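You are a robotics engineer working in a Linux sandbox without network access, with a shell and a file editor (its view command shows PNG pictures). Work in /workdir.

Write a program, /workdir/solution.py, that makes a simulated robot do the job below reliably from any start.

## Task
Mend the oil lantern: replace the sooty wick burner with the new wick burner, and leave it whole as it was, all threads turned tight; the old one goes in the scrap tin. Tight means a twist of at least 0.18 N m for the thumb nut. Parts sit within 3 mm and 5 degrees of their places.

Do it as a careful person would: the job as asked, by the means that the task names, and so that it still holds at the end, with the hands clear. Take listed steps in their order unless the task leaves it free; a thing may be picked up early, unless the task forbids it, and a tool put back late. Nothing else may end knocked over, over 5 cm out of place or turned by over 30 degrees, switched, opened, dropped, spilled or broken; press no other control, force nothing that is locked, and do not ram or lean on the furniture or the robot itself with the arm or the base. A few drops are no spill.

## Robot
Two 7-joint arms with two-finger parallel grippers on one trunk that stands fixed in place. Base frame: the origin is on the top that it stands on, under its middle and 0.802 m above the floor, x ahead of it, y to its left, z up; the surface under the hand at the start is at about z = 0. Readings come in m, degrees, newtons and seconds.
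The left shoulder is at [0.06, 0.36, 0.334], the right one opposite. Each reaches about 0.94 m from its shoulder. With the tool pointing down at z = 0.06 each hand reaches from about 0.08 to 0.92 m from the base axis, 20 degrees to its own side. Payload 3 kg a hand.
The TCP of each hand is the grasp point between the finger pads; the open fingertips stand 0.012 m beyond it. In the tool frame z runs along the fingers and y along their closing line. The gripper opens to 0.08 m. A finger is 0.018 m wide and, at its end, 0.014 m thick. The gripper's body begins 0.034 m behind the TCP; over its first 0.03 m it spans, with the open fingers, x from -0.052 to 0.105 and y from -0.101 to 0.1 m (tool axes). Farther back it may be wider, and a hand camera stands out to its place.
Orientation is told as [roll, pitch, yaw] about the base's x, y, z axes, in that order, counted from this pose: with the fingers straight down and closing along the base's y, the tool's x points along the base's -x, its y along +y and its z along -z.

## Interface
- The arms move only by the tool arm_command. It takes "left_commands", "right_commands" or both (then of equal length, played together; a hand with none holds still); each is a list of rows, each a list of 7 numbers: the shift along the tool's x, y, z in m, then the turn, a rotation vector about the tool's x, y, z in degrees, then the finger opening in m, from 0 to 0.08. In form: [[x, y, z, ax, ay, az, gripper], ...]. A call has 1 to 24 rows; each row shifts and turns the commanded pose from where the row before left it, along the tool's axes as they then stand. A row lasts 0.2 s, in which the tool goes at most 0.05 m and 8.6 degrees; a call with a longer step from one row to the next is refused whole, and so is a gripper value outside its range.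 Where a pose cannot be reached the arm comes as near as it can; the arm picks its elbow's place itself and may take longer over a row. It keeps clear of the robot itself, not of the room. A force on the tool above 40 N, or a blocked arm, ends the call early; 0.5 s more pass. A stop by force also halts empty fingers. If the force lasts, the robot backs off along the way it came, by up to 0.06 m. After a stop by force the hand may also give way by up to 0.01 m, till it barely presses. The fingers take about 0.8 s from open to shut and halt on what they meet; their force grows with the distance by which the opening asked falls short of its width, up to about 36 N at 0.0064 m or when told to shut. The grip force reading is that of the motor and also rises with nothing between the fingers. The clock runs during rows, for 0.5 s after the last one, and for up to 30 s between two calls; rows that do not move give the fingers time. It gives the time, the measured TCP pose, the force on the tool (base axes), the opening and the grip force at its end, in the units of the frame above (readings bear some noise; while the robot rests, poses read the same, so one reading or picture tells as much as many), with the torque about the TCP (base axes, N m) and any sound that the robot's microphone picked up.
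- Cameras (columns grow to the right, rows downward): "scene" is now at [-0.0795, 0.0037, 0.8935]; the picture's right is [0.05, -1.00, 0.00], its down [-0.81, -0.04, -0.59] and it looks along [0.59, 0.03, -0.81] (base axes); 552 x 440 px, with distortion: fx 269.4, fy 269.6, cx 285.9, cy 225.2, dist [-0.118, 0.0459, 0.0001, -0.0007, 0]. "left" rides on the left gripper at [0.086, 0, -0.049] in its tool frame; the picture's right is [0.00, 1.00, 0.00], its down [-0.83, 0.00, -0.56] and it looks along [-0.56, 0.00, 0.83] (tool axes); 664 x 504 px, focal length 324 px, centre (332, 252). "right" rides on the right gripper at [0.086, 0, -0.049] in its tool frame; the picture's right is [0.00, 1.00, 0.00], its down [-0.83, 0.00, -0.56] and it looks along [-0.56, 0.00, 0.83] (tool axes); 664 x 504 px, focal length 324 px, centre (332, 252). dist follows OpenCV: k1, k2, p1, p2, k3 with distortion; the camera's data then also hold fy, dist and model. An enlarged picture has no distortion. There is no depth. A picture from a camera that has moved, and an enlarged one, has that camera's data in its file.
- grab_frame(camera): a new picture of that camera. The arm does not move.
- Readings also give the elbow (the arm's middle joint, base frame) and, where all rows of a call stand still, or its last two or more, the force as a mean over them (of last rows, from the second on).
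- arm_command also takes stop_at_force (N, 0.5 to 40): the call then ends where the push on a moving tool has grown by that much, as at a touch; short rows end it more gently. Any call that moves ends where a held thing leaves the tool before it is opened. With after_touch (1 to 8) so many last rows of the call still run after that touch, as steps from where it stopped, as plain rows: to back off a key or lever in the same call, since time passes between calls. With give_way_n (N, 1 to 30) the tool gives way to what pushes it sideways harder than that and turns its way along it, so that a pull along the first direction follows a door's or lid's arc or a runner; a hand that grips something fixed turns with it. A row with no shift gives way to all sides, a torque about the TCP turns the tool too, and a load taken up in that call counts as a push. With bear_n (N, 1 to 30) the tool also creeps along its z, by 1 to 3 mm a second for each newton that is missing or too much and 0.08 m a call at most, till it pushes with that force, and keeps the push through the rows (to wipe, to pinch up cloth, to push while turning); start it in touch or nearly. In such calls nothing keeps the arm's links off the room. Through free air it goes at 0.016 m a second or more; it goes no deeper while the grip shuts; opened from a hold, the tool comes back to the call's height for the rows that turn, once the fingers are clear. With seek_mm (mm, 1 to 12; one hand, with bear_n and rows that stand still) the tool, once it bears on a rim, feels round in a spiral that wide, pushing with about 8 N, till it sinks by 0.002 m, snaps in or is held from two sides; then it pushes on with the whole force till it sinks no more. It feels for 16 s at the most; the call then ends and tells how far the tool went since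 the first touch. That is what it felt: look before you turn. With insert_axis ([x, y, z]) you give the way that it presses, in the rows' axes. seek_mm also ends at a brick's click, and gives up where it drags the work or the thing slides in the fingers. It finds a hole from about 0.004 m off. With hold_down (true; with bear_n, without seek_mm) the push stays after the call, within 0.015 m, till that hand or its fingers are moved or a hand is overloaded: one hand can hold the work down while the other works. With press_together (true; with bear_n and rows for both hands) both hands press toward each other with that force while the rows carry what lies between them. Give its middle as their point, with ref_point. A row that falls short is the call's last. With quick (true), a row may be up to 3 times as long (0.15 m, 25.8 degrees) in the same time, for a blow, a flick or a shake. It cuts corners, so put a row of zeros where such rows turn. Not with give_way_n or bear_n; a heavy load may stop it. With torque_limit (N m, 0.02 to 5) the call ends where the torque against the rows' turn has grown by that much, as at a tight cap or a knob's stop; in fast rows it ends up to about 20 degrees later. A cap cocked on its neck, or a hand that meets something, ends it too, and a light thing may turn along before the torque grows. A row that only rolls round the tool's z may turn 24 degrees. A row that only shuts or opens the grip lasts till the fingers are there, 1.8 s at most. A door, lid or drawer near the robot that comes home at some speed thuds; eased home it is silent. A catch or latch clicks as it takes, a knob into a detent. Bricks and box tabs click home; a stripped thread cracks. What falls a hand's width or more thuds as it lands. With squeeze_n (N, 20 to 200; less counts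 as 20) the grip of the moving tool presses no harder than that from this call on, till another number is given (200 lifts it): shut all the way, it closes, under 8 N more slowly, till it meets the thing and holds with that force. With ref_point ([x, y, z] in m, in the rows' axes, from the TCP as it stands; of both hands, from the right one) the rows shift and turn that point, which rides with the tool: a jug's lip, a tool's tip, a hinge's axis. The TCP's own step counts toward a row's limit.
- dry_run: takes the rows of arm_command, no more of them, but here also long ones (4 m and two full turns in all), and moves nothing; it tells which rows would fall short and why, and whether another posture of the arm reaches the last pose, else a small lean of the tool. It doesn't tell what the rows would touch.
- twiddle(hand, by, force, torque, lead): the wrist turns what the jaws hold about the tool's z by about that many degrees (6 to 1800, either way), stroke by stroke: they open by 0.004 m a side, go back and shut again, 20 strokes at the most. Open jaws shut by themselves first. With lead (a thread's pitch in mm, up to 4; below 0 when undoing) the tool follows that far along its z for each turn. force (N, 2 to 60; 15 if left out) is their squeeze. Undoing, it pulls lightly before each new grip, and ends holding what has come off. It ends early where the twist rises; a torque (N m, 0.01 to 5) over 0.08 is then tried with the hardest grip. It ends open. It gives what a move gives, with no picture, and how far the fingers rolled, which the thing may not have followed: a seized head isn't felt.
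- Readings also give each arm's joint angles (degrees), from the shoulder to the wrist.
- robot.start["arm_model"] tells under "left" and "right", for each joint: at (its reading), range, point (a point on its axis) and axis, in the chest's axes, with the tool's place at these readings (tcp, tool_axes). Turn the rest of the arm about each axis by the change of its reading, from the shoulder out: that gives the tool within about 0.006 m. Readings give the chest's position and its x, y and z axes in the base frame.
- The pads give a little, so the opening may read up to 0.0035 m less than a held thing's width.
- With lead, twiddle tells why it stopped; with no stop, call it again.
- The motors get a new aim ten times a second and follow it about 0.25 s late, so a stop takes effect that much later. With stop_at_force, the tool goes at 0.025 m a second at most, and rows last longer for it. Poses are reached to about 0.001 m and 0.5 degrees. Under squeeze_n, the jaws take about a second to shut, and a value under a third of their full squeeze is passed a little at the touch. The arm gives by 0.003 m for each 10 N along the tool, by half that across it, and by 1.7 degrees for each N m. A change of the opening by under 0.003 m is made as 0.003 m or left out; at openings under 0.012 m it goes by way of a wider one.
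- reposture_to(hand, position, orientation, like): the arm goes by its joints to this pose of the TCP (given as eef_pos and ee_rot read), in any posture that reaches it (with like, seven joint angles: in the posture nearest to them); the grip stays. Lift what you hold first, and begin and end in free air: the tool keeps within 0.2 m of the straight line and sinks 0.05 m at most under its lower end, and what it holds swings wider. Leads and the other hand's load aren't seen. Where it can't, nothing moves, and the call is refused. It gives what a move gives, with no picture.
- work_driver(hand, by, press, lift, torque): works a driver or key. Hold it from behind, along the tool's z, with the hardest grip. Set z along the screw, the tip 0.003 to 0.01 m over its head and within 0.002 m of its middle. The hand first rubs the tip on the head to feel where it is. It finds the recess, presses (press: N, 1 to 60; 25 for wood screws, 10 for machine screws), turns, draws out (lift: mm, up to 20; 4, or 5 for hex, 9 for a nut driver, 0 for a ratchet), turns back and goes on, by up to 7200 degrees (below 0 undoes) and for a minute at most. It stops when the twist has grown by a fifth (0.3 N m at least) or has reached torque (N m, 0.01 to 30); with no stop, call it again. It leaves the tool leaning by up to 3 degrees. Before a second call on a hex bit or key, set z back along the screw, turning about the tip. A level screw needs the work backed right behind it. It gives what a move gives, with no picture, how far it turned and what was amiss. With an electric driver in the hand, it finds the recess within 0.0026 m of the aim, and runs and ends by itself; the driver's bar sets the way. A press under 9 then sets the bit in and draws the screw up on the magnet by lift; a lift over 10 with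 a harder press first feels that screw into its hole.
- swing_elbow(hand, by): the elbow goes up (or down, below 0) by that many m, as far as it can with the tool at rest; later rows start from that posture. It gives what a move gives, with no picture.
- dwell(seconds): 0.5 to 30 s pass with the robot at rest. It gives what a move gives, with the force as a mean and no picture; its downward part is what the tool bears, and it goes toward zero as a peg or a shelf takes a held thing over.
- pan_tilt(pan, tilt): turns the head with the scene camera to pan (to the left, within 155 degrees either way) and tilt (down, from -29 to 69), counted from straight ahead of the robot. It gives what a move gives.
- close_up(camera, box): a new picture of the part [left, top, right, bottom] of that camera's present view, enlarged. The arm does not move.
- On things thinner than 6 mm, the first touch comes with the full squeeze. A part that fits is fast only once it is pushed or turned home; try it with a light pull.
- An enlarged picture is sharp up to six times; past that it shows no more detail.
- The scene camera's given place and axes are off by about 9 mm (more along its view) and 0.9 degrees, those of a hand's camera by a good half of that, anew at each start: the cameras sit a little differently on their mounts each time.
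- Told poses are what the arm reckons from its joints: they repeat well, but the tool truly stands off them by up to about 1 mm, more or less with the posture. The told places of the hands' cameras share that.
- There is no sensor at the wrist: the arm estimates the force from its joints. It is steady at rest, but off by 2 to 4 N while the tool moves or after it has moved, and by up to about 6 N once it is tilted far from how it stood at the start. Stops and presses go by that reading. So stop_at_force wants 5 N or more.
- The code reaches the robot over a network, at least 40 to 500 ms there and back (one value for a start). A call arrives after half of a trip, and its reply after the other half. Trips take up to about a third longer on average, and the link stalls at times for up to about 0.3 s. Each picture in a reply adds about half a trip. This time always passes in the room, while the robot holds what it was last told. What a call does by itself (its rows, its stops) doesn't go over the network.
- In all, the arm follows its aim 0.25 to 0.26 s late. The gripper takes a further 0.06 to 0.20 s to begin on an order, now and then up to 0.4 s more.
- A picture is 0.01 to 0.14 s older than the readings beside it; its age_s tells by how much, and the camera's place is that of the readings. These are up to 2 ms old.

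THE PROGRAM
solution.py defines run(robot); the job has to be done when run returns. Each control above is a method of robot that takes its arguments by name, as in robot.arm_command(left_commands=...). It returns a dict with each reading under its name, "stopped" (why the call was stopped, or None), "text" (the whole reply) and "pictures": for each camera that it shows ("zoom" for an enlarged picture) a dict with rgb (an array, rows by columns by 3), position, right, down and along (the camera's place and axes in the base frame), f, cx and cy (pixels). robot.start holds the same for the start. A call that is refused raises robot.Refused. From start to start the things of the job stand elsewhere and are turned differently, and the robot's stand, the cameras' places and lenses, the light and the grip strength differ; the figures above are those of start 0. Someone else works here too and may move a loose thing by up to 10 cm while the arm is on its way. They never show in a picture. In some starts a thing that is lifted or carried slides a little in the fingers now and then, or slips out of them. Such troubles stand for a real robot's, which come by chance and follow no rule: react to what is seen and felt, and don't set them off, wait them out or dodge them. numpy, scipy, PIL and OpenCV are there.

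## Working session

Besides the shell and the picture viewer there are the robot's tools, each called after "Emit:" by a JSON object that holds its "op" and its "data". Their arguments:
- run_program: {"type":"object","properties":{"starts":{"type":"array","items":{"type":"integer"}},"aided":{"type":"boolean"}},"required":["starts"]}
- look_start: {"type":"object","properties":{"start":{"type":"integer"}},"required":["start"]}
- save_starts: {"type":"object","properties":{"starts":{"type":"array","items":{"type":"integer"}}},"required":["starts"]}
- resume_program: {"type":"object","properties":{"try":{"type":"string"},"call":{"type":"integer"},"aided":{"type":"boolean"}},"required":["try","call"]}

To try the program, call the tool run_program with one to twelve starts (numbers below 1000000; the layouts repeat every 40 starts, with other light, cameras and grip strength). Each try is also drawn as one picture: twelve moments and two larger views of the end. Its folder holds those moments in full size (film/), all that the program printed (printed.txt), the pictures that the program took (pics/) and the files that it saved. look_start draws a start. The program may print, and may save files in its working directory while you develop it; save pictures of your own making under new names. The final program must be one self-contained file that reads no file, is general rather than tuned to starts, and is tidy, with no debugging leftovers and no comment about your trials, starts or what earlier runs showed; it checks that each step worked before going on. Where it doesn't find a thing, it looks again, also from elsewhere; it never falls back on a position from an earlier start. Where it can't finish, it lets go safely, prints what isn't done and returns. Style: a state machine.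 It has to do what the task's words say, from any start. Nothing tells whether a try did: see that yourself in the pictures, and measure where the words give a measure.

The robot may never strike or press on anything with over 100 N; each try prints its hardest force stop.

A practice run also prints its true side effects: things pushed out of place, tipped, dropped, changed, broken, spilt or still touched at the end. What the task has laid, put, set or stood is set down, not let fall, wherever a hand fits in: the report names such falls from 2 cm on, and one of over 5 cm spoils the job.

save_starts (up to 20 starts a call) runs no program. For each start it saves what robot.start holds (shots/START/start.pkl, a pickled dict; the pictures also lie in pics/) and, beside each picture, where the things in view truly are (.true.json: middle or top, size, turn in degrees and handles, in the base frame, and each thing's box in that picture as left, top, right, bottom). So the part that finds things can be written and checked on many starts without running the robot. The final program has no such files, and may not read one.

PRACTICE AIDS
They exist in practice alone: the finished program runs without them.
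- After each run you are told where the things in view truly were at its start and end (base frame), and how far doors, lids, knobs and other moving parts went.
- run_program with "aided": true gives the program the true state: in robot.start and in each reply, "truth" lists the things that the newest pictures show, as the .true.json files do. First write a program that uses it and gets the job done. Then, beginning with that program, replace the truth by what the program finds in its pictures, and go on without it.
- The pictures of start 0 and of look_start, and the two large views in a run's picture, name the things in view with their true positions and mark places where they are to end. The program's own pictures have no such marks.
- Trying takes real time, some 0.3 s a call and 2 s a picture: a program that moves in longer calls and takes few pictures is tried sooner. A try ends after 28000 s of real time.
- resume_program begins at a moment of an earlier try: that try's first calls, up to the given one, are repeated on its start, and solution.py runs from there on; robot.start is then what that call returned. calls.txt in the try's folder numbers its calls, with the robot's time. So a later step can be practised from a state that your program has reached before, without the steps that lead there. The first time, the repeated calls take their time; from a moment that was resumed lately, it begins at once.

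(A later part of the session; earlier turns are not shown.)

```bash
cd /workdir && sed -n 1,420p dev/core.py
```

```text
"""Mend the oil lantern: take it apart, swap its wick burner, and put it together again.

The right arm does the work and its hand camera guides it: things are found by fitting the outlines
of their known shapes to the pictures. Lengths are in metres and angles in degrees. A pose is a 4 x 4
matrix; that of a thing lies at the middle of its foot, that of the hand is upright while the fingers
point down, with x the way the camera looks and y along the closing line.
"""
from collections import Counter, namedtuple
from contextlib import suppress
from enum import Enum, auto
from functools import lru_cache
from itertools import product
from typing import NamedTuple

import cv2
import numpy as np
from numpy.linalg import inv, norm
from scipy.ndimage import gaussian_filter1d
from scipy.spatial import ConvexHull
from scipy.spatial.distance import cdist
from scipy.spatial.transform import Rotation


class Setback(Exception):
    """A step did not work, so the task in hand has to be taken up afresh."""


# ---------------------------------------------------------------------------------------- geometry

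def rigid(shift=(0, 0, 0), turn=(0, 0, 0)):
    pose = np.eye(4)
    pose[:3, :3] = Rotation.from_rotvec(turn, degrees=True).as_matrix()
    pose[:3, 3] = shift
    return pose


def stance(position, yaw=0.0, pitch=0.0, roll=0.0):
    pose = rigid(position)
    pose[:3, :3] = Rotation.from_euler("xyz", (roll, pitch, yaw), degrees=True).as_matrix()
    return pose


def angles(pose):
    """Yaw, pitch and roll, with the yaw counted along the wrist's range of travel."""
    roll, pitch, yaw = Rotation.from_matrix(pose[:3, :3]).as_euler("xyz", degrees=True)
    return np.array([(yaw + 125) % 360 - 125, pitch, roll])


def coordinates(pose):
    return np.r_[pose[:3, 3], angles(pose)]


def yaw_of(pose):
    return angles(pose)[0]


def tilt_of(pose):
    return np.degrees(np.arccos(np.clip(pose[2, 2], -1, 1)))


def heading_of(vector):
    return np.degrees(np.arctan2(vector[1], vector[0]))


def turn_between(first, second):
    """The lesser turn from the one yaw to the other."""
    return (second - first + 180) % 360 - 180


def raised(pose, height):
    return rigid((0, 0, height)) @ pose


def carry(pose, points):
    return np.asarray(points) @ pose[:3, :3].T + pose[:3, 3]


def unit(angle):
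    return np.stack([np.cos(np.radians(angle)), np.sin(np.radians(angle))], -1)


def ticks(reach, step):
    return np.arange(-round(reach / step), round(reach / step) + 1) * step


def lattice(xs, ys, zs=(0.0,)):
    return np.stack(np.meshgrid(xs, ys, zs), -1).reshape(-1, 3)


# ------------------------------------------------------------------------------------------ shapes
# A shape is a list of convex parts. A part's cue names what sets it off from its surroundings
# ("-" for the lack of it, None for a part that only hides others); a flat mark is not solid.
# Of an arc, only the stretch of outline counts that faces up (1) or down (-1) the shape's axis.

Part = namedtuple("Part", "points cue solid arc", defaults=(True, 0))


def lathe(cue, *profile, x=0.0, arc=0):
    ring = unit(np.arange(0, 360, 7.5))
    points = [np.c_[ring * radius + (x, 0), np.full(len(ring), z)] for radius, z in profile]
    return Part(np.vstack(points), cue, len(profile) > 1, arc)


def block(cue, half_x, half_y, low, high, rounding=0.0):
    corners = lattice((rounding - half_x, half_x - rounding), (rounding - half_y, half_y - rounding), (low, high))
    if rounding:
        corners = np.vstack([corners + (*rounding * way, 0) for way in unit(np.arange(0, 360, 30))])
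    return Part(corners, cue)


def placed(shape, pose, seen=True):
    parts = [part._replace(points=carry(pose, part.points)) for part in shape]
    return parts if seen else [Part(part.points, None) for part in parts]


def points_of(shape, pose):
    return carry(pose, np.vstack([part.points for part in shape]))


def lowest(shape, pose):
    return points_of(shape, pose)[:, 2].min()


LEVEL = 0.01  # top of the work board
DECK, RING_TOP, SOCKET_TOP, POST_TOP, PLATE_TOP, STUD_TOP = 0.04, 0.0483, 0.0503, 0.1412, 0.1452, 0.156
POST_X, BASE_RADIUS, KNOB_RADIUS = 0.052, 0.0677, 0.0195
THREAD_LENGTH = 0.006
TIN_FLOOR, TIN_RIM = 0.004, 0.03
LOWEST_GRIP = 0.017  # of the TCP over the board
TIN_HALF, BOARD_HALF = np.array([0.065, 0.05]), np.array([0.185, 0.45])

BOARD = [block("grey", *BOARD_HALF, -0.001, 0.0)]
TIN = [block("red", *TIN_HALF, 0.0, TIN_RIM, rounding=0.01)]
FRAME = [lathe("green", (BASE_RADIUS, 0.028), (0.058, DECK)), lathe("-light", (0.0283, RING_TOP))]
FRAME += [lathe("green", (0.00495, DECK), (0.00495, POST_TOP), x=x) for x in (-POST_X, POST_X)]
POSTS = lattice((-POST_X, POST_X), (0,), np.arange(STUD_TOP - 0.003, DECK, -0.005))
STUD_TIPS = lattice((-POST_X, POST_X), (0,), (STUD_TOP,))
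SOCKET = [lathe("light", (0.0151, SOCKET_TOP)), lathe("-light", (0.0112, SOCKET_TOP))]


def stud(foot, x):
    return lathe("-green", (0.00295, foot), (0.00295, STUD_TOP - 0.001), (0.002, STUD_TOP), x=x)


def burner(body, wick):
    return [lathe(body, (0.0104, 0.0), (0.0104, 0.01)),
            lathe(body, (0.0159, 0.0101), (0.0159, 0.0257), (0.005, 0.0336)),
            lathe(wick, (0.0042, 0.0336), (0.0042, 0.0455))]


class Kind(NamedTuple):
    shape: list
    radius: float
    height: float
    grip: float  # height of the TCP over the foot
    width: float  # opening of the fingers while they hold it
    gap: float  # opening of the fingers to take it
    lead_in: float  # how far it drops from the brink of its seat
    sure: float  # least quality of a fit that counts as seeing it
    plain: float = 0.48  # the same, where it may lie any way up
    squeeze: float = 200
    askew: float = 0.4  # how far from square to its axis it can be gripped, as a sine
    rights: float = 20  # greatest tilt from which it comes upright by itself
    rests: tuple = (90, 180)  # tilts at which it stays

    @property
    def silhouette(self):
        """The shape with all of its parts showing, as they do against the bare board."""
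        return [part._replace(cue=part.cue or self.shape[0].cue) for part in self.shape]


NUT = Kind([lathe("gold", (0.0055, 0.0), (0.0055, 0.004)), lathe("gold", (0.0125, 0.004), (0.0125, 0.0152)),
            lathe("light", (0.0125, 0.0152), arc=-1),
            lathe("-light", (0.00325, 0.0152)), lathe("-light", (0.00325, 0.0))],
           radius=0.013, height=0.015, grip=0.017, width=0.0245, gap=0.036, lead_in=0.004, sure=0.4, askew=1)
HOOD = Kind([block("green", 0.06585, 0.02885, 0.0, 0.004),
             lathe(None, (0.016, 0.0041), (KNOB_RADIUS, 0.028), (KNOB_RADIUS, 0.033), (0.008, 0.038))],
            radius=0.072, height=0.039, grip=0.0275, width=0.037, gap=0.052, lead_in=0.015, sure=0.45,
            rights=45, rests=(110, 154))
CHIMNEY = Kind([lathe("glass", (0.0275, 0.0), arc=-1), lathe("-glass", (0.0245, 0.0), arc=1),
                lathe("-glass", (0.0275, 0.1), arc=-1), lathe("glass", (0.0275, 0.1), arc=1),
                lathe(None, (0.0275, 0.0), (0.0275, 0.1))._replace(solid=False)],
               radius=0.028, height=0.1, grip=0.091, width=0.055, gap=0.08, lead_in=0.009, sure=0.22,
               plain=0.23, squeeze=20)
NEW_BURNER = Kind(burner("gold", "-gold"),
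                  radius=0.016, height=0.046, grip=0.0235, width=0.0305, gap=0.048, lead_in=0.01, sure=0.35, askew=0.6)
OLD_BURNER = NEW_BURNER._replace(shape=burner("soot", "soot"), sure=0.25)


def resting(kind, place, tilt, heading):
    """The pose of a thing that rests on this place, with its top leaning toward the heading."""
    pose = stance((0, 0, 0), heading, tilt) @ rigid((0, 0, -kind.height / 2), (0, 0, 90))
    return rigid(place) @ raised(pose, -lowest(kind.shape, pose))


def grip_point(kind, pose):
    """Where the TCP goes to take a thing however it lies, with the fingertips clear of what bears it."""
    place = carry(pose, (0, 0, kind.grip))
    return np.r_[place[:2], max(place[2], lowest(kind.shape, pose) + LOWEST_GRIP)]


def right_way_up(pose, before):
    """The two ends of the chimney look alike; its top is the one that points as before, or the way it fell."""
    end_for_end = pose @ rigid((0, 0, CHIMNEY.height), (180, 0, 0))
    way = before[:3, 2] + np.r_[((pose + end_for_end) / 2 - before)[:2, 3], 0] / CHIMNEY.height * (tilt_of(before) < 45)
    upright = abs(pose[2, 2]) > 0.5
    return pose if (pose[2, 2] if upright else pose[:3, 2] @ way) > 0 else end_for_end


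# ------------------------------------------------------------------------------------------ vision

LENS = (-0.086, 0, 0.049)  # in the hand's frame
CUES = {
    "gold": lambda r, g, b, v: np.clip(np.minimum(1.5 * g - 0.5 * r - b, r - b) / v / 0.3, 0, 1),
    "green": lambda r, g, b, v: np.clip((g - np.maximum(r, b)) / v / 0.12, 0, 1),
    "red": lambda r, g, b, v: np.clip((r - 2 * g + b) / v / 0.4, 0, 1),
    "grey": lambda r, g, b, v: np.clip(1.4 - (v - 0.08 - np.minimum(np.minimum(r, g), b)) / v / 0.25, 0, 1),
    "glass": lambda r, g, b, v: np.clip((2 * g - r - b) / v / 0.07, -0.3, 3),
    "soot": lambda r, g, b, v: np.clip((0.75 - v) / 0.3, 0, 1) * np.clip(1.5 - abs(2 * g - r - b) / v / 0.15, 0, 1),
    "light": lambda r, g, b, v: np.log(v) / 0.5,
}


def sample(image, pixels):
    pixels = pixels.astype(np.float32)
    return cv2.remap(image, pixels[..., 0], pixels[..., 1], cv2.INTER_LINEAR, borderMode=cv2.BORDER_REPLICATE)


def grey_of(picture):
    """The colour that the camera gives to the grey board."""
    colours = picture["rgb"][:2 * len(picture["rgb"]) // 3].reshape(-1, 3).astype(float)
    top = colours.max(1)
    plain = (top - colours.min(1) < 0.2 * top) & (top > np.median(top)) & (top < 252)
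    return np.median(colours[plain] if plain.any() else colours, 0)


class Hull:
    """The outline of a convex part in a picture."""

    def __init__(self, pixels):
        self.order = cv2.convexHull(pixels.astype(np.float32), returnPoints=False).ravel()
        self.corners = pixels[self.order]
        sides = np.roll(self.corners, -1, 0) - self.corners
        self.lengths = norm(sides, axis=1) + 1e-9
        self.normals = sides[:, ::-1] * (1, -1) / self.lengths[:, None]

    def covers(self, pixels):
        return (pixels @ self.normals.T - (self.corners * self.normals).sum(1)).max(1) < 2

    def spread(self, points):
        """Points of the part, evenly spread along this outline, with their normals in the picture."""
        ends = np.cumsum(self.lengths)
        count = int(np.clip(ends[-1] / 4, 12, 150))
        along = (np.arange(count) + 0.5) * ends[-1] / count
        side = np.searchsorted(ends, along)
        share = ((ends[side] - along) / self.lengths[side])[:, None]
        corners = points[self.order]
        return share * corners[side] + (1 - share) * np.roll(corners, -1, 0)[side], self.normals[side]


class View:
    """A picture with its camera. Screens are the outlines of things close in front of the lens."""

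    def __init__(self, picture, hand, mount, grey):
        self.hand = hand
        self.told = rigid(carry(hand, LENS))
        axes = np.column_stack([picture[name] for name in ("right", "down", "along")])
        self.told[:3, :3] = Rotation.from_matrix(axes).as_matrix()
        self.camera = self.told @ mount
        self.focal = picture["f"]
        self.centre = np.array([picture["cx"], picture["cy"]]) - 0.5
        self.rgb = (picture["rgb"] / grey).astype(np.float32)
        self.size = np.array(self.rgb.shape[1::-1])
        self.screens = []
        self.cues = {}

    def local(self, points):
        return (points - self.camera[:3, 3]) @ self.camera[:3, :3]

    def pixels(self, points):
        local = self.local(points)
        return self.centre + self.focal * local[..., :2] / np.maximum(local[..., 2:], 0.01)

    def screen(self, points):
        self.screens.append(Hull(self.pixels(points)))

    def paint_out(self, points):
        """Paints a convex thing over with the board's grey."""
        corners = Hull(self.pixels(points)).corners.astype(np.int32)
        cv2.fillConvexPoly(self.rgb, corners, (1, 1, 1))
        cv2.polylines(self.rgb, [corners], True, (1, 1, 1), 10)
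        self.cues = {}

    def shows(self, pixels):
        shown = ((pixels > 3) & (pixels < self.size - 4)).all(1)
        for hull in self.screens:
            shown &= ~hull.covers(pixels)
        return shown

    def cue(self, name, blur=0.7):
        if (name, blur) not in self.cues:
            if name.startswith("-"):
                image = -self.cue(name[1:], blur)
            elif blur > 0.7:
                image = cv2.GaussianBlur(self.cue(name), (0, 0), blur)
            else:
                r, g, b = cv2.split(cv2.GaussianBlur(self.rgb, (0, 0), blur))
                image = CUES[name](r, g, b, np.maximum(np.maximum(r, g), b) + 0.08)
            self.cues[name, blur] = image
        return self.cues[name, blur]

    def outline(self, shape, pose):
        """Yields the cue, points and picture normals of each stretch of outline that should show."""
        hulls = [Hull(self.pixels(carry(pose, part.points))) for part in shape]
        eye_height = (inv(pose) @ self.camera)[2, 3]
        for part, hull in zip(shape, hulls):
            if part.cue is None:
                continue
            points, normals = hull.spread(part.points)
            pixels = self.pixels(carry(pose, points))
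            shown = self.shows(pixels)
            if part.arc:
                way = self.pixels(carry(pose, points + (0, 0, 0.001 * part.arc))) - pixels
                shown &= (way * normals).sum(1) > 0.35 * norm(way, axis=1)
            for other, other_hull in zip(shape, hulls):
                if other.solid and other is not part:
                    heights, z = other.points[:, 2], points[:, 2]
                    in_front = np.where(eye_height > z, heights.max() - z, z - heights.min()) > 1e-4
                    shown &= ~(other_hull.covers(pixels) & (in_front | (other.cue == part.cue)))
            if shown.any():
                yield part.cue, points[shown], normals[shown]

    def edges(self, cue, pixels, normals, span):
        """How far along each normal the best edge with that cue lies, and whether there is one."""
        steps = ticks(span + 3, 0.5)
        lines = pixels[:, None] + steps[:, None] * normals[:, None]
        level = sample(self.cue(cue), lines)
        if cue.endswith("glass"):
            slope = -gaussian_filter1d(level, 3, axis=1, order=1)
        else:
            slope = norm(gaussian_filter1d(sample(self.rgb, lines), 1.4, axis=1, order=1), axis=2)
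        before, here, after, offsets = slope[:, 4:-6], slope[:, 5:-5], slope[:, 6:-4], steps[5:-5]
        fall = level[:, :-10] - level[:, 10:]
        is_edge = (here >= before) & (here > after) & (fall > 0.25)
        score = is_edge * np.minimum(fall, 0.8) * np.sqrt(abs(here)) / (1 + (offsets / span) ** 2)
        best = np.arange(len(pixels)), score.argmax(1)
        bend = np.minimum(before[best] - 2 * here[best] + after[best], -1e-9)
        return offsets[best[1]] + 0.25 * np.clip((before[best] - after[best]) / bend, -1, 1), score[best] > 0

    def contrast(self, shape, pose, shifts, blur):
        """How well the shape stands out from the picture at each of these shifts of its pose, 0 to 1."""
        total, count = np.zeros(len(shifts)), 10
        for cue, points, normals in self.outline(shape, pose):
            pixels = self.pixels(carry(pose, points[::2]) + shifts[:, None])
            image, step = self.cue(cue, blur), 1.5 * blur * normals[::2]
            total += np.clip(2 * (sample(image, pixels - step) - sample(image, pixels + step)), 0, 1).sum(1)
            count += len(step)
        return total / count


# Slack is how far a fit may shift and turn a pose along and about its own axes.
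STANDING = (0.02, 0.02, 0, 0, 0, 0)
TURNING = (0.02, 0.02, 0, 0, 0, 10)
RISING = (0.02, 0.02, 0.02, 0, 0, 0)
FREE = (0.02, 0.02, 0.02, 15, 15, 15)
FIXED = (0, 0, 0, 0, 0, 0)

Sighting = namedtuple("Sighting", "pose quality")


def fit(views, shape, pose, slack, spans=(8, 5, 3, 2), mount_slack=FIXED):
    """Fits the shape's outline to the edges in the views; the quality is the share of it that meets one.

    With mount_slack, the place of the camera on the hand is fitted too and the views are put right.
    """
    scale = np.r_[slack, mount_slack] * np.tile(np.repeat((1, np.pi / 180), 3), 2)
    gone = np.zeros(12)
    for span in spans:
        slopes, misses, count = [np.zeros((0, 12))], [np.zeros(0)], 10
        for view in views:
            for cue, points, normals in view.outline(shape, pose):
                world = carry(pose, points)
                offsets, seen = view.edges(cue, view.pixels(world), normals, span)
                local = view.local(world)
                depth = local[:, 2:]
                pull = view.focal / depth * np.c_[normals, -(normals * local[:, :2] / depth).sum(1)]
                own = pull @ view.camera[:3, :3].T @ pose[:3, :3]
                slopes.append(np.c_[own, np.cross(points, own), -pull, -np.cross(local, pull)][seen] * scale)
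                misses.append(offsets[seen])
                count += len(points)
        slopes, misses = np.vstack(slopes), np.concatenate(misses)
        step = np.zeros(12)
        for width in (span, span / 2, span / 4, span / 4):
            weighted = slopes.T / (1 + ((misses - slopes @ step) / width) ** 2) ** 2 / span
            step = np.linalg.solve(weighted @ slopes + np.eye(12), weighted @ misses - gone)
        gone += step
        change = step * scale
        pose = pose @ rigid(change[:3], np.degrees(change[3:6]))
        for view in views:
            view.camera = view.camera @ rigid(change[6:9], np.degrees(change[9:]))
    return Sighting(pose, np.sum(abs(misses - slopes @ step) < 1.2) / count)


def locate(views, shape, guesses, shifts, slack, blur=3, tries=4, avoid=(), credible=lambda pose: True):
    """Tries every guess at every shift, except at the places to avoid, and fits from the likeliest."""
    ranked = []
    for guess in guesses:
        scores = sum(view.contrast(shape, guess, shifts, blur) for view in views)
        for place in avoid:
            scores[norm(points_of(shape, guess).mean(0) + shifts - place, axis=1) < 0.022] = 0
        ranked.append((scores.max(), rigid(shifts[scores.argmax()]) @ guess))
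    ranked.sort(key=lambda entry: -entry[0])
    fits = [fit(views, shape, pose, slack, (4 * blur, 2 * blur, 4, 3, 2)) for _, pose in ranked[:tries]]
    return max((Sighting(pose, quality * credible(pose)) for pose, quality in fits), key=lambda seen: seen.quality)


def search(views, shape, places, yaws=None, blur=3, reach=0.05):
    """Seeks an upright shape within reach of any of these places."""
    guesses = [stance(place, yaw) for place in places for yaw in ((0,) if yaws is None else yaws)]
    offsets = ticks(reach, blur / 700)
```

```bash
cd /workdir && sed -n 420,860p dev/core.py
```

```text
    offsets = ticks(reach, blur / 700)
    return locate(views, shape, guesses, lattice(offsets, offsets), STANDING if yaws is None else TURNING, blur)


# --------------------------------------------------------------------------------------------- arm

TOOL_AXES = np.array([-1, 1, -1])
FULLY_OPEN = 0.08
PALM, WRIST = 0.034, 0.21  # behind the TCP
FINGERTIPS = lattice((-0.009, 0.009), (-0.014, 0.014), (-0.012,))  # when shut
FOREARM_END = np.array([(0.088 + 0.058 * x, y, 0.058 * z)  # from the wrist: back, to the left and up
                        for x, z in unit(np.arange(180, 361, 30)) for y in np.arange(-0.06, 0.11, 0.027)])


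class Hand:
    """Moves one hand, and keeps count of the pose that it was last told to take (its aim)."""

    def __init__(self, robot, side):
        self.robot, self.side, self.reply = robot, side, robot.start
        self.aim = self.pose
        self.gap = FULLY_OPEN
        self.rows = []

    def reading(self, name):
        return np.array(self.reply[f"{self.side}_{name}"])

    @property
    def pose(self):
        return stance(self.reading("eef_pos"), *self.reading("ee_rot")[::-1])

    @property
    def width(self):
        return float(self.reading("width"))

    def row(self, shift=(0, 0, 0), turn=(0, 0, 0)):
        shift, turn = np.round(shift, 4), np.round(turn, 2)
        self.rows.append([*map(float, shift * TOOL_AXES), *map(float, turn * TOOL_AXES), self.gap])
        self.aim = self.aim @ rigid(shift, turn)

    def row_to(self, pose):
        step = inv(self.aim) @ pose
        self.row(step[:3, 3], Rotation.from_matrix(step[:3, :3]).as_rotvec(degrees=True))

    def send(self, **options):
        """Plays the rows that were lined up; tells whether the call was stopped."""
        rows, self.rows = self.rows, []
        self.reply = self.robot.arm_command(**{f"{self.side}_commands": rows}, **options)
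        stopped = self.reply["stopped"]
        if stopped and "row's line" in stopped:
            self.aim[2, 3] = self.pose[2, 3]
        elif stopped:
            self.aim = self.pose
        return bool(stopped)

    def move(self, target, pace=0.04, **options):
        """Goes straight to the target, easing in and out; tells whether it fell short.

        Half of what the hand misses its aim by is made good in the next move.
        """
        for _ in range(5):
            start = coordinates(self.aim)
            way = coordinates(target) - start
            count = max(norm(way[:3]) / pace, norm(way[3:]) / 7.5)
            part = 1 / max(np.ceil(count / 19), 1)
            shares = np.r_[1, 2, np.full(int(count * part), 3), 2, 1] if count > 0.5 else np.ones(1)
            for share in np.cumsum(shares) / shares.sum():
                point = start + share * part * way
                self.row_to(stance(point[:3], *point[3:]))
            self.row()
            if self.send(**options):
                return True
            miss = coordinates(self.pose) - coordinates(self.aim)
            arrived = norm(miss[:3]) < 0.002 and norm(miss[3:]) < 1.5
            point = coordinates(self.aim) + (0.5 if arrived else 1) * miss
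            self.aim = stance(point[:3], *point[3:])
            if arrived and part == 1:
                return False
        return True

    def reposture(self, place, joints):
        self.reply = self.robot.reposture_to(hand=self.side, position=list(place), orientation=[0, 0, 0],
                                             like=list(joints))
        self.aim = self.pose

    def press(self, depth, force):
        """Feels its way straight down; tells whether it met anything."""
        count = int(np.clip(depth / 0.0015, 1, 22))
        for _ in range(count):
            self.row_to(raised(self.aim, -depth / count))
        self.row()
        return self.send(stop_at_force=force)

    def grip(self, gap, **options):
        self.gap = gap
        self.row()
        self.row()
        self.send(**options)
        return self.width

    def roll(self, angle, step=22.5):
        count = int(np.ceil(abs(angle) / step - 1e-6))
        for _ in range(count):
            self.row(turn=(0, 0, angle / count))
        self.row()


@lru_cache
def hand_outside(gap):
    """Points on the outside of the hand and the wrist, and the bounding planes of each part, in the hand's frame."""
    finger = ((0, PALM), (0, -0.012), (0.018, -0.012), (0.032, 0.008), (0.048, 0.024))
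    fingers = [[(x, side * (gap / 2 + y), z) for x in (-0.009, 0.009) for y, z in finger] for side in (-1, 1)]
    body = lattice((-0.032, 0, 0.032), ticks(0.104, 0.013), (PALM, 0.08))
    keel = ((-0.105, 0.08), (-0.105, 0.056), (-0.09, 0.047), (-0.07, 0.036),
            (-0.05, PALM), (0.052, 0.05), (0.052, 0.08))
    spine = [(x, y, z) for x, z in keel for y in (-0.022, 0, 0.022)]
    wrist = [(*0.06 * way, z) for way in unit(np.arange(0, 360, 20)) for z in (0.11, 0.15, 0.19, 0.23, 0.27)]
    parts = (*fingers, body, spine, wrist)
    return np.vstack(parts), [ConvexHull(part).equations for part in parts]


def finger_faces(gap):
    """The sides of the two fingers that face the camera, in the hand's frame."""
    face = np.array([(0, -0.012), (0.014, -0.012), (0.07, 0.04), (0.03, 0.04), (0, 0.012)]) + (gap / 2, 0)
    return [np.c_[np.full(len(face), -0.009), face * (side, 1)] for side in (-1, 1)]


# ------------------------------------------------------------------------------------------- bench

REACH = 0.77  # from the shoulder, with the fingers straight down and the elbow well up
STROKE = 90  # of the wrist on a nut
PITCHES = np.arange(-33, 58, 3)  # at which the hand stays clear of the board at its lowest grip
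LEANS = (-33, -24, -15, -7, 0, 7, 15, 24, 33, 45)  # pitches that are tried for getting at a thing
LIFTS = lattice((0,), (0,), (0, 0.008))
SNUG = -0.002  # room with which the hand just gets by, as its outside is drawn a little large
GUTTER = 0.03  # strip of bare table between the board and whatever stands nearer the robot
ELBOW_ROOM = 0.13  # that the hand needs round the lantern's axis
CLUTTER_TOP = LEVEL + 0.011
AIRSPACE = BOARD_HALF + (0.14, 0.08)  # over and round the board, free of furniture


def room_among(points, cylinders):
    """How far the points keep from upright cylinders. Heights are known best, so they count tenfold."""
    aside = cdist(points[:, :2], cylinders[:, :2]) - cylinders[:, 3]
    return np.maximum(aside, 10 * (points[:, 2:] - cylinders[:, 2])).min()


def best_pitch(kind, grasp):
    """The pitch of the hand at which a thing held like this is best set down, and what is then amiss.

    Upright is best, on its side comes next, and upside down is the worst that is stable.
    """
    tilts = np.array([tilt_of(stance((0, 0, 0), pitch=pitch) @ grasp) for pitch in PITCHES])
    amiss = np.min([40 * tilts / kind.rights, *(2 * abs(tilts - rest) + 0.45 * rest for rest in kind.rests)], 0)
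    amiss += 0.05 * abs(PITCHES)
    return PITCHES[amiss.argmin()], amiss.min()


class Thing:
    """A part of the lantern, with its seat there."""

    def __init__(self, name, kind, seat, fitted=True):
        self.name, self.kind, self.seat, self.fitted = name, kind, rigid(seat), fitted
        self.pose = None  # where it was last seen off its seat
        self.spot = None  # where it is to be parked
        self.rise = 0.0  # how far a nut has come up its stud
        self.astray = False  # it may lie anywhere and any way up
        self.fell = False  # it came to lie where it does by a fall
        self.missed = 0  # how often it was looked for in vain since it was last held


class Bench:
    """What is known of the things on the work board, and of the room that they leave the hand."""

    def __init__(self, shoulder):
        self.shoulder = shoulder
        self.board = self.lantern = self.tin = None
        self.clutter = np.zeros((0, 2))  # places on the board that are not bare
        self.blocked = []  # poses that the hand did not get to
        self.gutter = GUTTER  # how far the table is known to be free on the robot's side of the board
        self.nuts = [Thing(f"{which} thumb nut", NUT, (x, 0, PLATE_TOP))
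                     for which, x in (("first", -POST_X), ("second", POST_X))]
        self.hood = Thing("hood", HOOD, (0, 0, POST_TOP))
        self.chimney = Thing("chimney", CHIMNEY, (0, 0, DECK))
        self.old = Thing("sooty burner", OLD_BURNER, (0, 0, DECK))
        self.new = Thing("new burner", NEW_BURNER, (0, 0, DECK), fitted=False)
        self.things = [*self.nuts, self.hood, self.chimney, self.old, self.new]

    def all_over(self, margin=0.0):
        return carry(self.board, lattice(np.arange(-0.15 - margin, 0.2 + margin, 0.1), ticks(0.4 + margin, 0.1)))

    def seat_of(self, thing):
        return self.lantern @ raised(thing.seat, thing.rise)

    def pose_of(self, thing):
        return self.seat_of(thing) if thing.fitted else thing.pose

    def lantern_shape(self):
        shape = FRAME + ([] if self.old.fitted or self.new.fitted else SOCKET)
        for nut in self.nuts:
            if not nut.fitted:
                shape.append(stud(PLATE_TOP if self.hood.fitted else POST_TOP, nut.seat[0, 3]))
        for thing in self.things:
            if thing.fitted:
                shape += placed(thing.kind.shape, raised(thing.seat, thing.rise), thing not in (self.old, self.chimney))
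        return shape

    def lantern_top(self):
        return LEVEL + (POST_TOP + HOOD.height if self.hood.fitted else STUD_TOP)

    def ways_to_lie(self, thing, places, tilts):
        """Poses in which a fallen thing may have come to rest: at these places, or on the lantern."""
        ledges = carry(self.lantern, lattice((-0.04, 0.04), (0,), (DECK + 0.004, PLATE_TOP)))
        return [resting(thing.kind, place, tilt, heading) for place in (*places, *ledges) for tilt in tilts
                for heading in np.arange(0, 360, 15 if thing.kind.height > 0.05 or thing is self.hood else 30)
                if tilt % 180 or not heading or (thing is self.hood and heading < 180)]

    def could_rest(self, thing, pose):
        """Whether a thing at this pose would neither be sunk in what bears it nor float."""
        points = points_of(thing.kind.shape, pose)
        aside = points[:, :2] - self.lantern[:2, 3]
        on_board = (abs(carry(inv(self.board), points.mean(0))[:2]) < BOARD_HALF - 0.02).all()
        floors = LEVEL * on_board + DECK * (norm(aside, axis=1) < 0.05)
        borne = points[:, 2].min() < LEVEL + TIN_RIM or norm(aside.mean(0)) < 0.08
        return borne and (points[:, 2] > floors - 0.004).all()

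    def is_seated(self, thing):
        off = inv(self.lantern @ thing.seat) @ thing.pose
        square = abs(off[1, 0]) < 0.1 or thing is not self.hood
        down = off[2, 3] < 0.003 + THREAD_LENGTH * (thing.kind is NUT)
        return square and down and tilt_of(off) < 8 and norm(off[:2, 3]) < 0.003

    def is_in_tin(self, thing):
        middle = carry(inv(self.tin) @ thing.pose, (0, 0, thing.kind.height / 2))
        return (abs(middle[:2]) < TIN_HALF - 0.01).all()

    def stands_free(self, thing):
        """Whether the thing stands upright on the board where the hand can take it from straight above."""
        foot = thing.pose[:3, 3]
        hand = stance(foot + (0, 0, thing.kind.grip), self.pick_yaw(thing))
        room = self.clearance(hand, thing.kind.gap, self.obstacles(thing))
        return tilt_of(thing.pose) < 12 and abs(foot[2] - LEVEL) < 0.003 and room > 0.004

    def obstacles(self, but, place=None):
        """Upright cylinders, as x, y, top and radius, round everything but one thing; of the clutter, what is near."""
        rim = [(x, y) for x in ticks(TIN_HALF[0], 0.013) for y in (-TIN_HALF[1], TIN_HALF[1])]
        rim += [(x, y) for x in (-TIN_HALF[0], TIN_HALF[0]) for y in ticks(TIN_HALF[1], 0.0125)]
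        found = [(self.tin, (x, y, TIN_RIM), 0.007) for x, y in rim]
        found += [(self.lantern, (0, 0, DECK), BASE_RADIUS), (self.lantern, (0, 0, RING_TOP), 0.032),
                  (self.lantern, (0, 0, SOCKET_TOP), 0.02)]
        for thing in self.things:
            if thing is not but:
                pose, kind = self.pose_of(thing), thing.kind
                found.append((pose, (0, 0, kind.height), KNOB_RADIUS if thing is self.hood else kind.radius))
                if thing is self.hood:
                    found += [(pose, (x, y, 0.004), 0.017) for x in ticks(0.052, 0.026) for y in (-0.015, 0.015)]
        near = norm(self.clutter - (self.pose_of(but)[:3, 3] if place is None else place)[:2], axis=1) < 0.11
        return np.array([(*carry(pose, top), radius) for pose, top, radius in found]
                        + [(x, y, CLUTTER_TOP, 0.0035) for x, y in self.clutter[near]])

    def forearm_points(self, pose):
        """Points round the end of the forearm, which stands off the hand's axis toward the shoulder."""
        wrist, axis = carry(pose, (0, 0, WRIST)), pose[:3, 2]
        back = np.r_[self.shoulder - wrist[:2], 0]
        left = np.cross(back, axis) / norm(np.cross(back, axis))
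        return wrist + FOREARM_END @ np.array([np.cross(axis, left), left, axis])

    def clearance(self, pose, gap, obstacles):
        """The room that the hand has at this pose and opening, within the arm's reach and the wrist's travel.

        Whatever stands between the board and the robot counts as a steep slope. Beyond the board's
        airspace, and where the hand was stopped before, there is little room.
        """
        points, parts = hand_outside(gap)
        forearm = self.forearm_points(pose)
        points = np.vstack([carry(pose, points), forearm])
        posts = carry(inv(pose) @ self.lantern, POSTS)
        studs = np.c_[carry(self.lantern, STUD_TIPS), (0.02, 0.02)]
        local = carry(inv(self.board), points)
        inside = (AIRSPACE - abs(np.c_[local[:, 0].clip(0), local[:, 1]])).min()
        marks, (yaw, pitch, _) = lattice((-0.1, 0), (-0.05, 0.05), (0, WRIST)), angles(pose)
        return min(room_among(points, obstacles), room_among(forearm, studs), 0.005 + max(inside, 0.05 * inside),
                   *((posts @ planes[:, :3].T + planes[:, 3]).max(1).min() - 0.005 for planes in parts),
                   *(0.1 * abs(carry(pose, marks) - carry(other, marks)).max() - 0.003 for other in self.blocked),
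                   np.maximum((abs(local[:, :2]) - BOARD_HALF).max(1), 10 * local[:, 2]).min(),
                   (local[:, 0] + BOARD_HALF[0] + self.gutter + 0.4 * local[:, 2]).min(),
                   self.spare_reach(pose),
                   0.003 * (yaw - self.bearing(pose[:3, 3]) + 107 + min(pitch, 0)))

    def bearing(self, place):
        return heading_of(place[:2] - self.shoulder)

    def spare_reach(self, pose):
        return REACH + 0.01 - norm(carry(pose, (0, 0, WRIST))[:2] - self.shoulder)

    def drawn_in(self, place, distance):
        """The nearest place that is no farther than this from the shoulder."""
        distance = min(norm(place[:2] - self.shoulder), distance)
        return np.r_[self.shoulder + distance * unit(self.bearing(place)), place[2]]

    def within_wrist(self, place, yaws, sweep=0):
        """Those of these yaws, and of their opposites, that the wrist can take at this place."""
        low, high = max(self.bearing(place) - 105, -115) + sweep, min(self.bearing(place) + 195, 225) - sweep
        return [yaw for yaw in np.add.outer(yaws, (-360, -180, 0, 180, 360)).ravel() if low <= yaw <= high]

    def best_yaw(self, foot, thing, yaws=None, sweep=0):
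        """The yaw that suits the wrist and leaves the upright hand most room."""
        bearing, obstacles = self.bearing(foot), self.obstacles(thing, foot)

        def merit(yaw):
            room = self.clearance(raised(stance(foot, yaw), thing.kind.grip), thing.kind.gap, obstacles)
            return min(room, 0.025) - 2e-5 * abs(yaw - bearing)

        return max(self.within_wrist(foot, bearing + ticks(80, 10) if yaws is None else yaws, sweep), key=merit)

    def pick_yaw(self, thing):
        return self.best_yaw(thing.pose[:3, 3], thing, [yaw_of(thing.pose) + 90] if thing is self.hood else None)

    def seat_yaw(self, thing):
        """The yaw at which the hand gets at a thing on the lantern, past the posts and the knob."""
        turns = (90,) if thing is self.hood else (0,) if thing.kind is NUT else (-35, 35)
        return self.best_yaw(self.seat_of(thing)[:3, 3], thing, yaw_of(self.lantern) + np.array(turns),
                             sweep=STROKE / 2 * (thing.kind is NUT))

    def leaning(self, place, yaw):
        """The pose of the hand at a place, or as near as it gets, with the fingers leaning outward if it is far."""
        place = self.drawn_in(place, REACH + 0.11)
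        lean = 250 * max(norm(place[:2] - self.shoulder) - REACH + 0.01, 0)
        return rigid(place, (*lean * unit(self.bearing(place) - 90), 0)) @ stance((0, 0, 0), yaw)

    def grips_on(self, thing):
        """Yields poses of the hand round a thing however it lies, each with what speaks against it.

        The closing line is level, and square to the thing's axis if that can be. The more of its fall
        can be undone with a grip, the better. A burner may also be gathered in from off its middle.
        """
        pose, kind, is_burner = thing.pose, thing.kind, thing in (self.old, self.new)
        place = grip_point(kind, pose)
        shifts = lattice((-0.01, -0.005, 0, 0.004), ticks(0.016, 0.008), (0, 0.008)) if is_burner else LIFTS
        for yaw, pitch in product(self.within_wrist(place, heading_of(pose[:3, 2]) + np.arange(0, 180, 7.5)), LEANS):
            askew = abs(unit(yaw + 90) @ pose[:2, 2]) + (thing is self.hood) * abs(unit(yaw + 90) @ pose[:2, 1])
            grasp = inv(stance(place, yaw, pitch)) @ pose
            if askew > kind.askew and not is_burner or thing is self.hood and tilt_of(grasp) > 97:
                continue
            amiss = abs(pitch) if thing is self.old else best_pitch(kind, grasp)[1] + 0.1 * abs(pitch)
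            amiss += 100 * askew + 150 * (askew > kind.askew) + 0.02 * abs(yaw - self.bearing(place))
            for shift in shifts @ np.array([(*pose[:2, 2], 0), (*unit(yaw + 90), 0), (0, 0, 1)]):
                yield amiss + 3e3 * norm(shift), stance(place + shift, yaw, pitch)

    def way_to_take(self, thing):
        """The best grip on a stray thing that there is room for, as the hand's pose and opening, or None.

        There must be room on the way in, and nothing else between the fingers.
        """
        kind, obstacles, best, least = thing.kind, self.obstacles(thing), None, np.inf
        for amiss, hand in sorted(self.grips_on(thing), key=lambda grip: grip[0]):
            points = points_of(kind.shape, inv(hand) @ thing.pose)
            gap = max(kind.gap, round(2 * abs(points[:, 1]).max() + 0.01, 3) * (thing in (self.old, self.new)))
            if amiss < least and points[:, 2].max() < PALM - 0.002 and gap <= FULLY_OPEN:
                swept = lattice(ticks(0.009, 0.0045), ticks(gap / 2 + 0.012, 0.003), FINGERTIPS[:1, 2])
                room = room_among(carry(hand, swept), obstacles)
                for back, opening in ((0, gap), (0, kind.width), (0.025, gap), (0.05, gap)):
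                    if room > SNUG:
                        room = min(room, self.clearance(hand @ rigid((0, 0, back)), opening, obstacles))
                amiss += 3e4 * max(0.005 - room, 0)
                if room > SNUG and amiss < least:
                    best, least = (hand, gap), amiss
        return best

    def way_to_tip(self, hood):
        """The poses between which the shut fingers press a long edge of the upturned hood down and out, or None."""
        obstacles, ways = self.obstacles(hood), []
        for side in (-1, 1):
            edge, way = carry(hood.pose, (0, 0.025 * side, 0)), np.r_[unit(heading_of(side * hood.pose[:3, 1])), -1]
            start = edge + (0, 0, 0.021)
            end = start + way * (start[2] - lowest(HOOD.shape, hood.pose) - 0.022)
            for yaw in self.within_wrist(edge, [heading_of(way)]):
                poses = self.leaning(start, yaw), self.leaning(end, yaw)
                room = min(self.clearance(pose, 0.0, obstacles) for pose in poses)
                if room > 0:
                    ways.append((min(room, 0.02) - edge[2], poses))
        return max(ways, key=lambda way: way[0], default=(0, None))[1]

    def way_to_shove(self, thing):
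        """The poses between which the shut fingers push a thing out of a corner, or None.

        The push goes toward the open, the way the thing is least apt to roll, and as far as there is room.
        """
        pose, obstacles, points = thing.pose, self.obstacles(thing), points_of(thing.kind.shape, thing.pose)
        middle = carry(pose, (0, 0, 0 if thing is self.hood else thing.kind.height / 2))
        middle[2] = max(middle[2], points[:, 2].min() + LOWEST_GRIP, points[:, 2].max() - PALM + 0.004)
        with_thing = np.vstack([obstacles, np.c_[points, np.full(len(points), 0.005)]])
        in_the_way = obstacles[obstacles[:, 2] > points[:, 2].min() + 0.003]
        posts, axis = carry(self.lantern, POSTS), pose[:3, 1 if thing is self.hood else 2]
        pushes, ways = np.arange(0.008, 0.05, 0.008), []
        for turn in np.arange(0, 360, 20):
            way = np.r_[unit(heading_of(axis) + turn), 0]
            goals = middle + np.outer(pushes + 0.015, way)
            space = np.min([(cdist(goals[:, :2], in_the_way[:, :2]) - in_the_way[:, 3]).min(1),
                            np.minimum.accumulate(cdist(goals, posts).min(1)) * 2 - 0.04,
                            (BOARD_HALF - abs(carry(inv(self.board), goals)[:, :2])).min(1)], 0)
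            worths = np.minimum(space, 0.08) + pushes - 0.05 * abs(np.cross(axis, way)[2])
            for yaw, pitch in product(self.within_wrist(middle, heading_of(way) + np.arange(0, 180, 30)), LEANS):
                tips = carry(stance(middle, yaw, pitch), FINGERTIPS)
                touch = stance(middle + ((points @ way).min() - (tips @ way).max()) * way, yaw, pitch)
                start = rigid(-0.015 * way) @ touch
                room = self.clearance(touch, 0.0, obstacles)
                room = min(room, self.clearance(start, 0.0, with_thing)) if room > SNUG else room
                for push, worth in zip(pushes, worths):
                    end = rigid(push * way) @ touch
                    room = min(room, self.clearance(end, 0.0, obstacles)) if room > SNUG else room
                    if room > SNUG:
                        ways.append((worth + 3 * min(room, 0.004) - 1e-4 * abs(pitch), (start, end)))
        return max(ways, key=lambda way: way[0], default=(0, None))[1]

    def open_cells(self, thing, step=0.01, briefly=False):
        """Places on the board, and how much room to spare this thing and the hand round it would have there.

        Briefly, it may also lie where others are to be parked.
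        """
        depths = np.arange(0.09 - BOARD_HALF[0], BOARD_HALF[0] - 0.05, step)
        cells = carry(self.board, lattice(depths, ticks(0.4, step)))
        xy, own = cells[:, :2], thing.kind
        taken = [(self.lantern[:2, 3], BASE_RADIUS, STUD_TOP), (self.tin[:2, 3], norm(TIN_HALF), TIN_RIM)]
        taken += [(pose[:2, 3], 0.02, 0) for pose in self.blocked]
        for other in self.things:
            place = other.spot if other.fitted else other.pose[:3, 3]
            if other is not thing and place is not None and not (briefly and other.fitted):
                taken.append((place[:2], other.kind.radius, other.kind.height))
        room = np.minimum(REACH - 0.02 - norm(xy - self.shoulder, axis=1),
                          (BOARD_HALF - abs(carry(inv(self.board), cells)[:, :2])).min(1) - own.radius - 0.025)
        for place, radius, height in taken:
            apart = max(radius + own.radius + 0.04,
                        (0.12 + radius) * (height > 0.05), (0.12 + own.radius) * (own.height > 0.05))
            room = np.minimum(room, norm(xy - place, axis=1) - apart)
        if len(self.clutter):
            room = np.minimum(room, norm(xy[:, None] - self.clutter, axis=2).min(1) - own.radius - 0.03)
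        return cells, room

    def free_spot(self, thing):
        cells, room = self.open_cells(thing)
        return cells[np.argmax(np.minimum(room, 0.005) - 0.02 * norm(cells - self.lantern[:3, 3], axis=1))]
```

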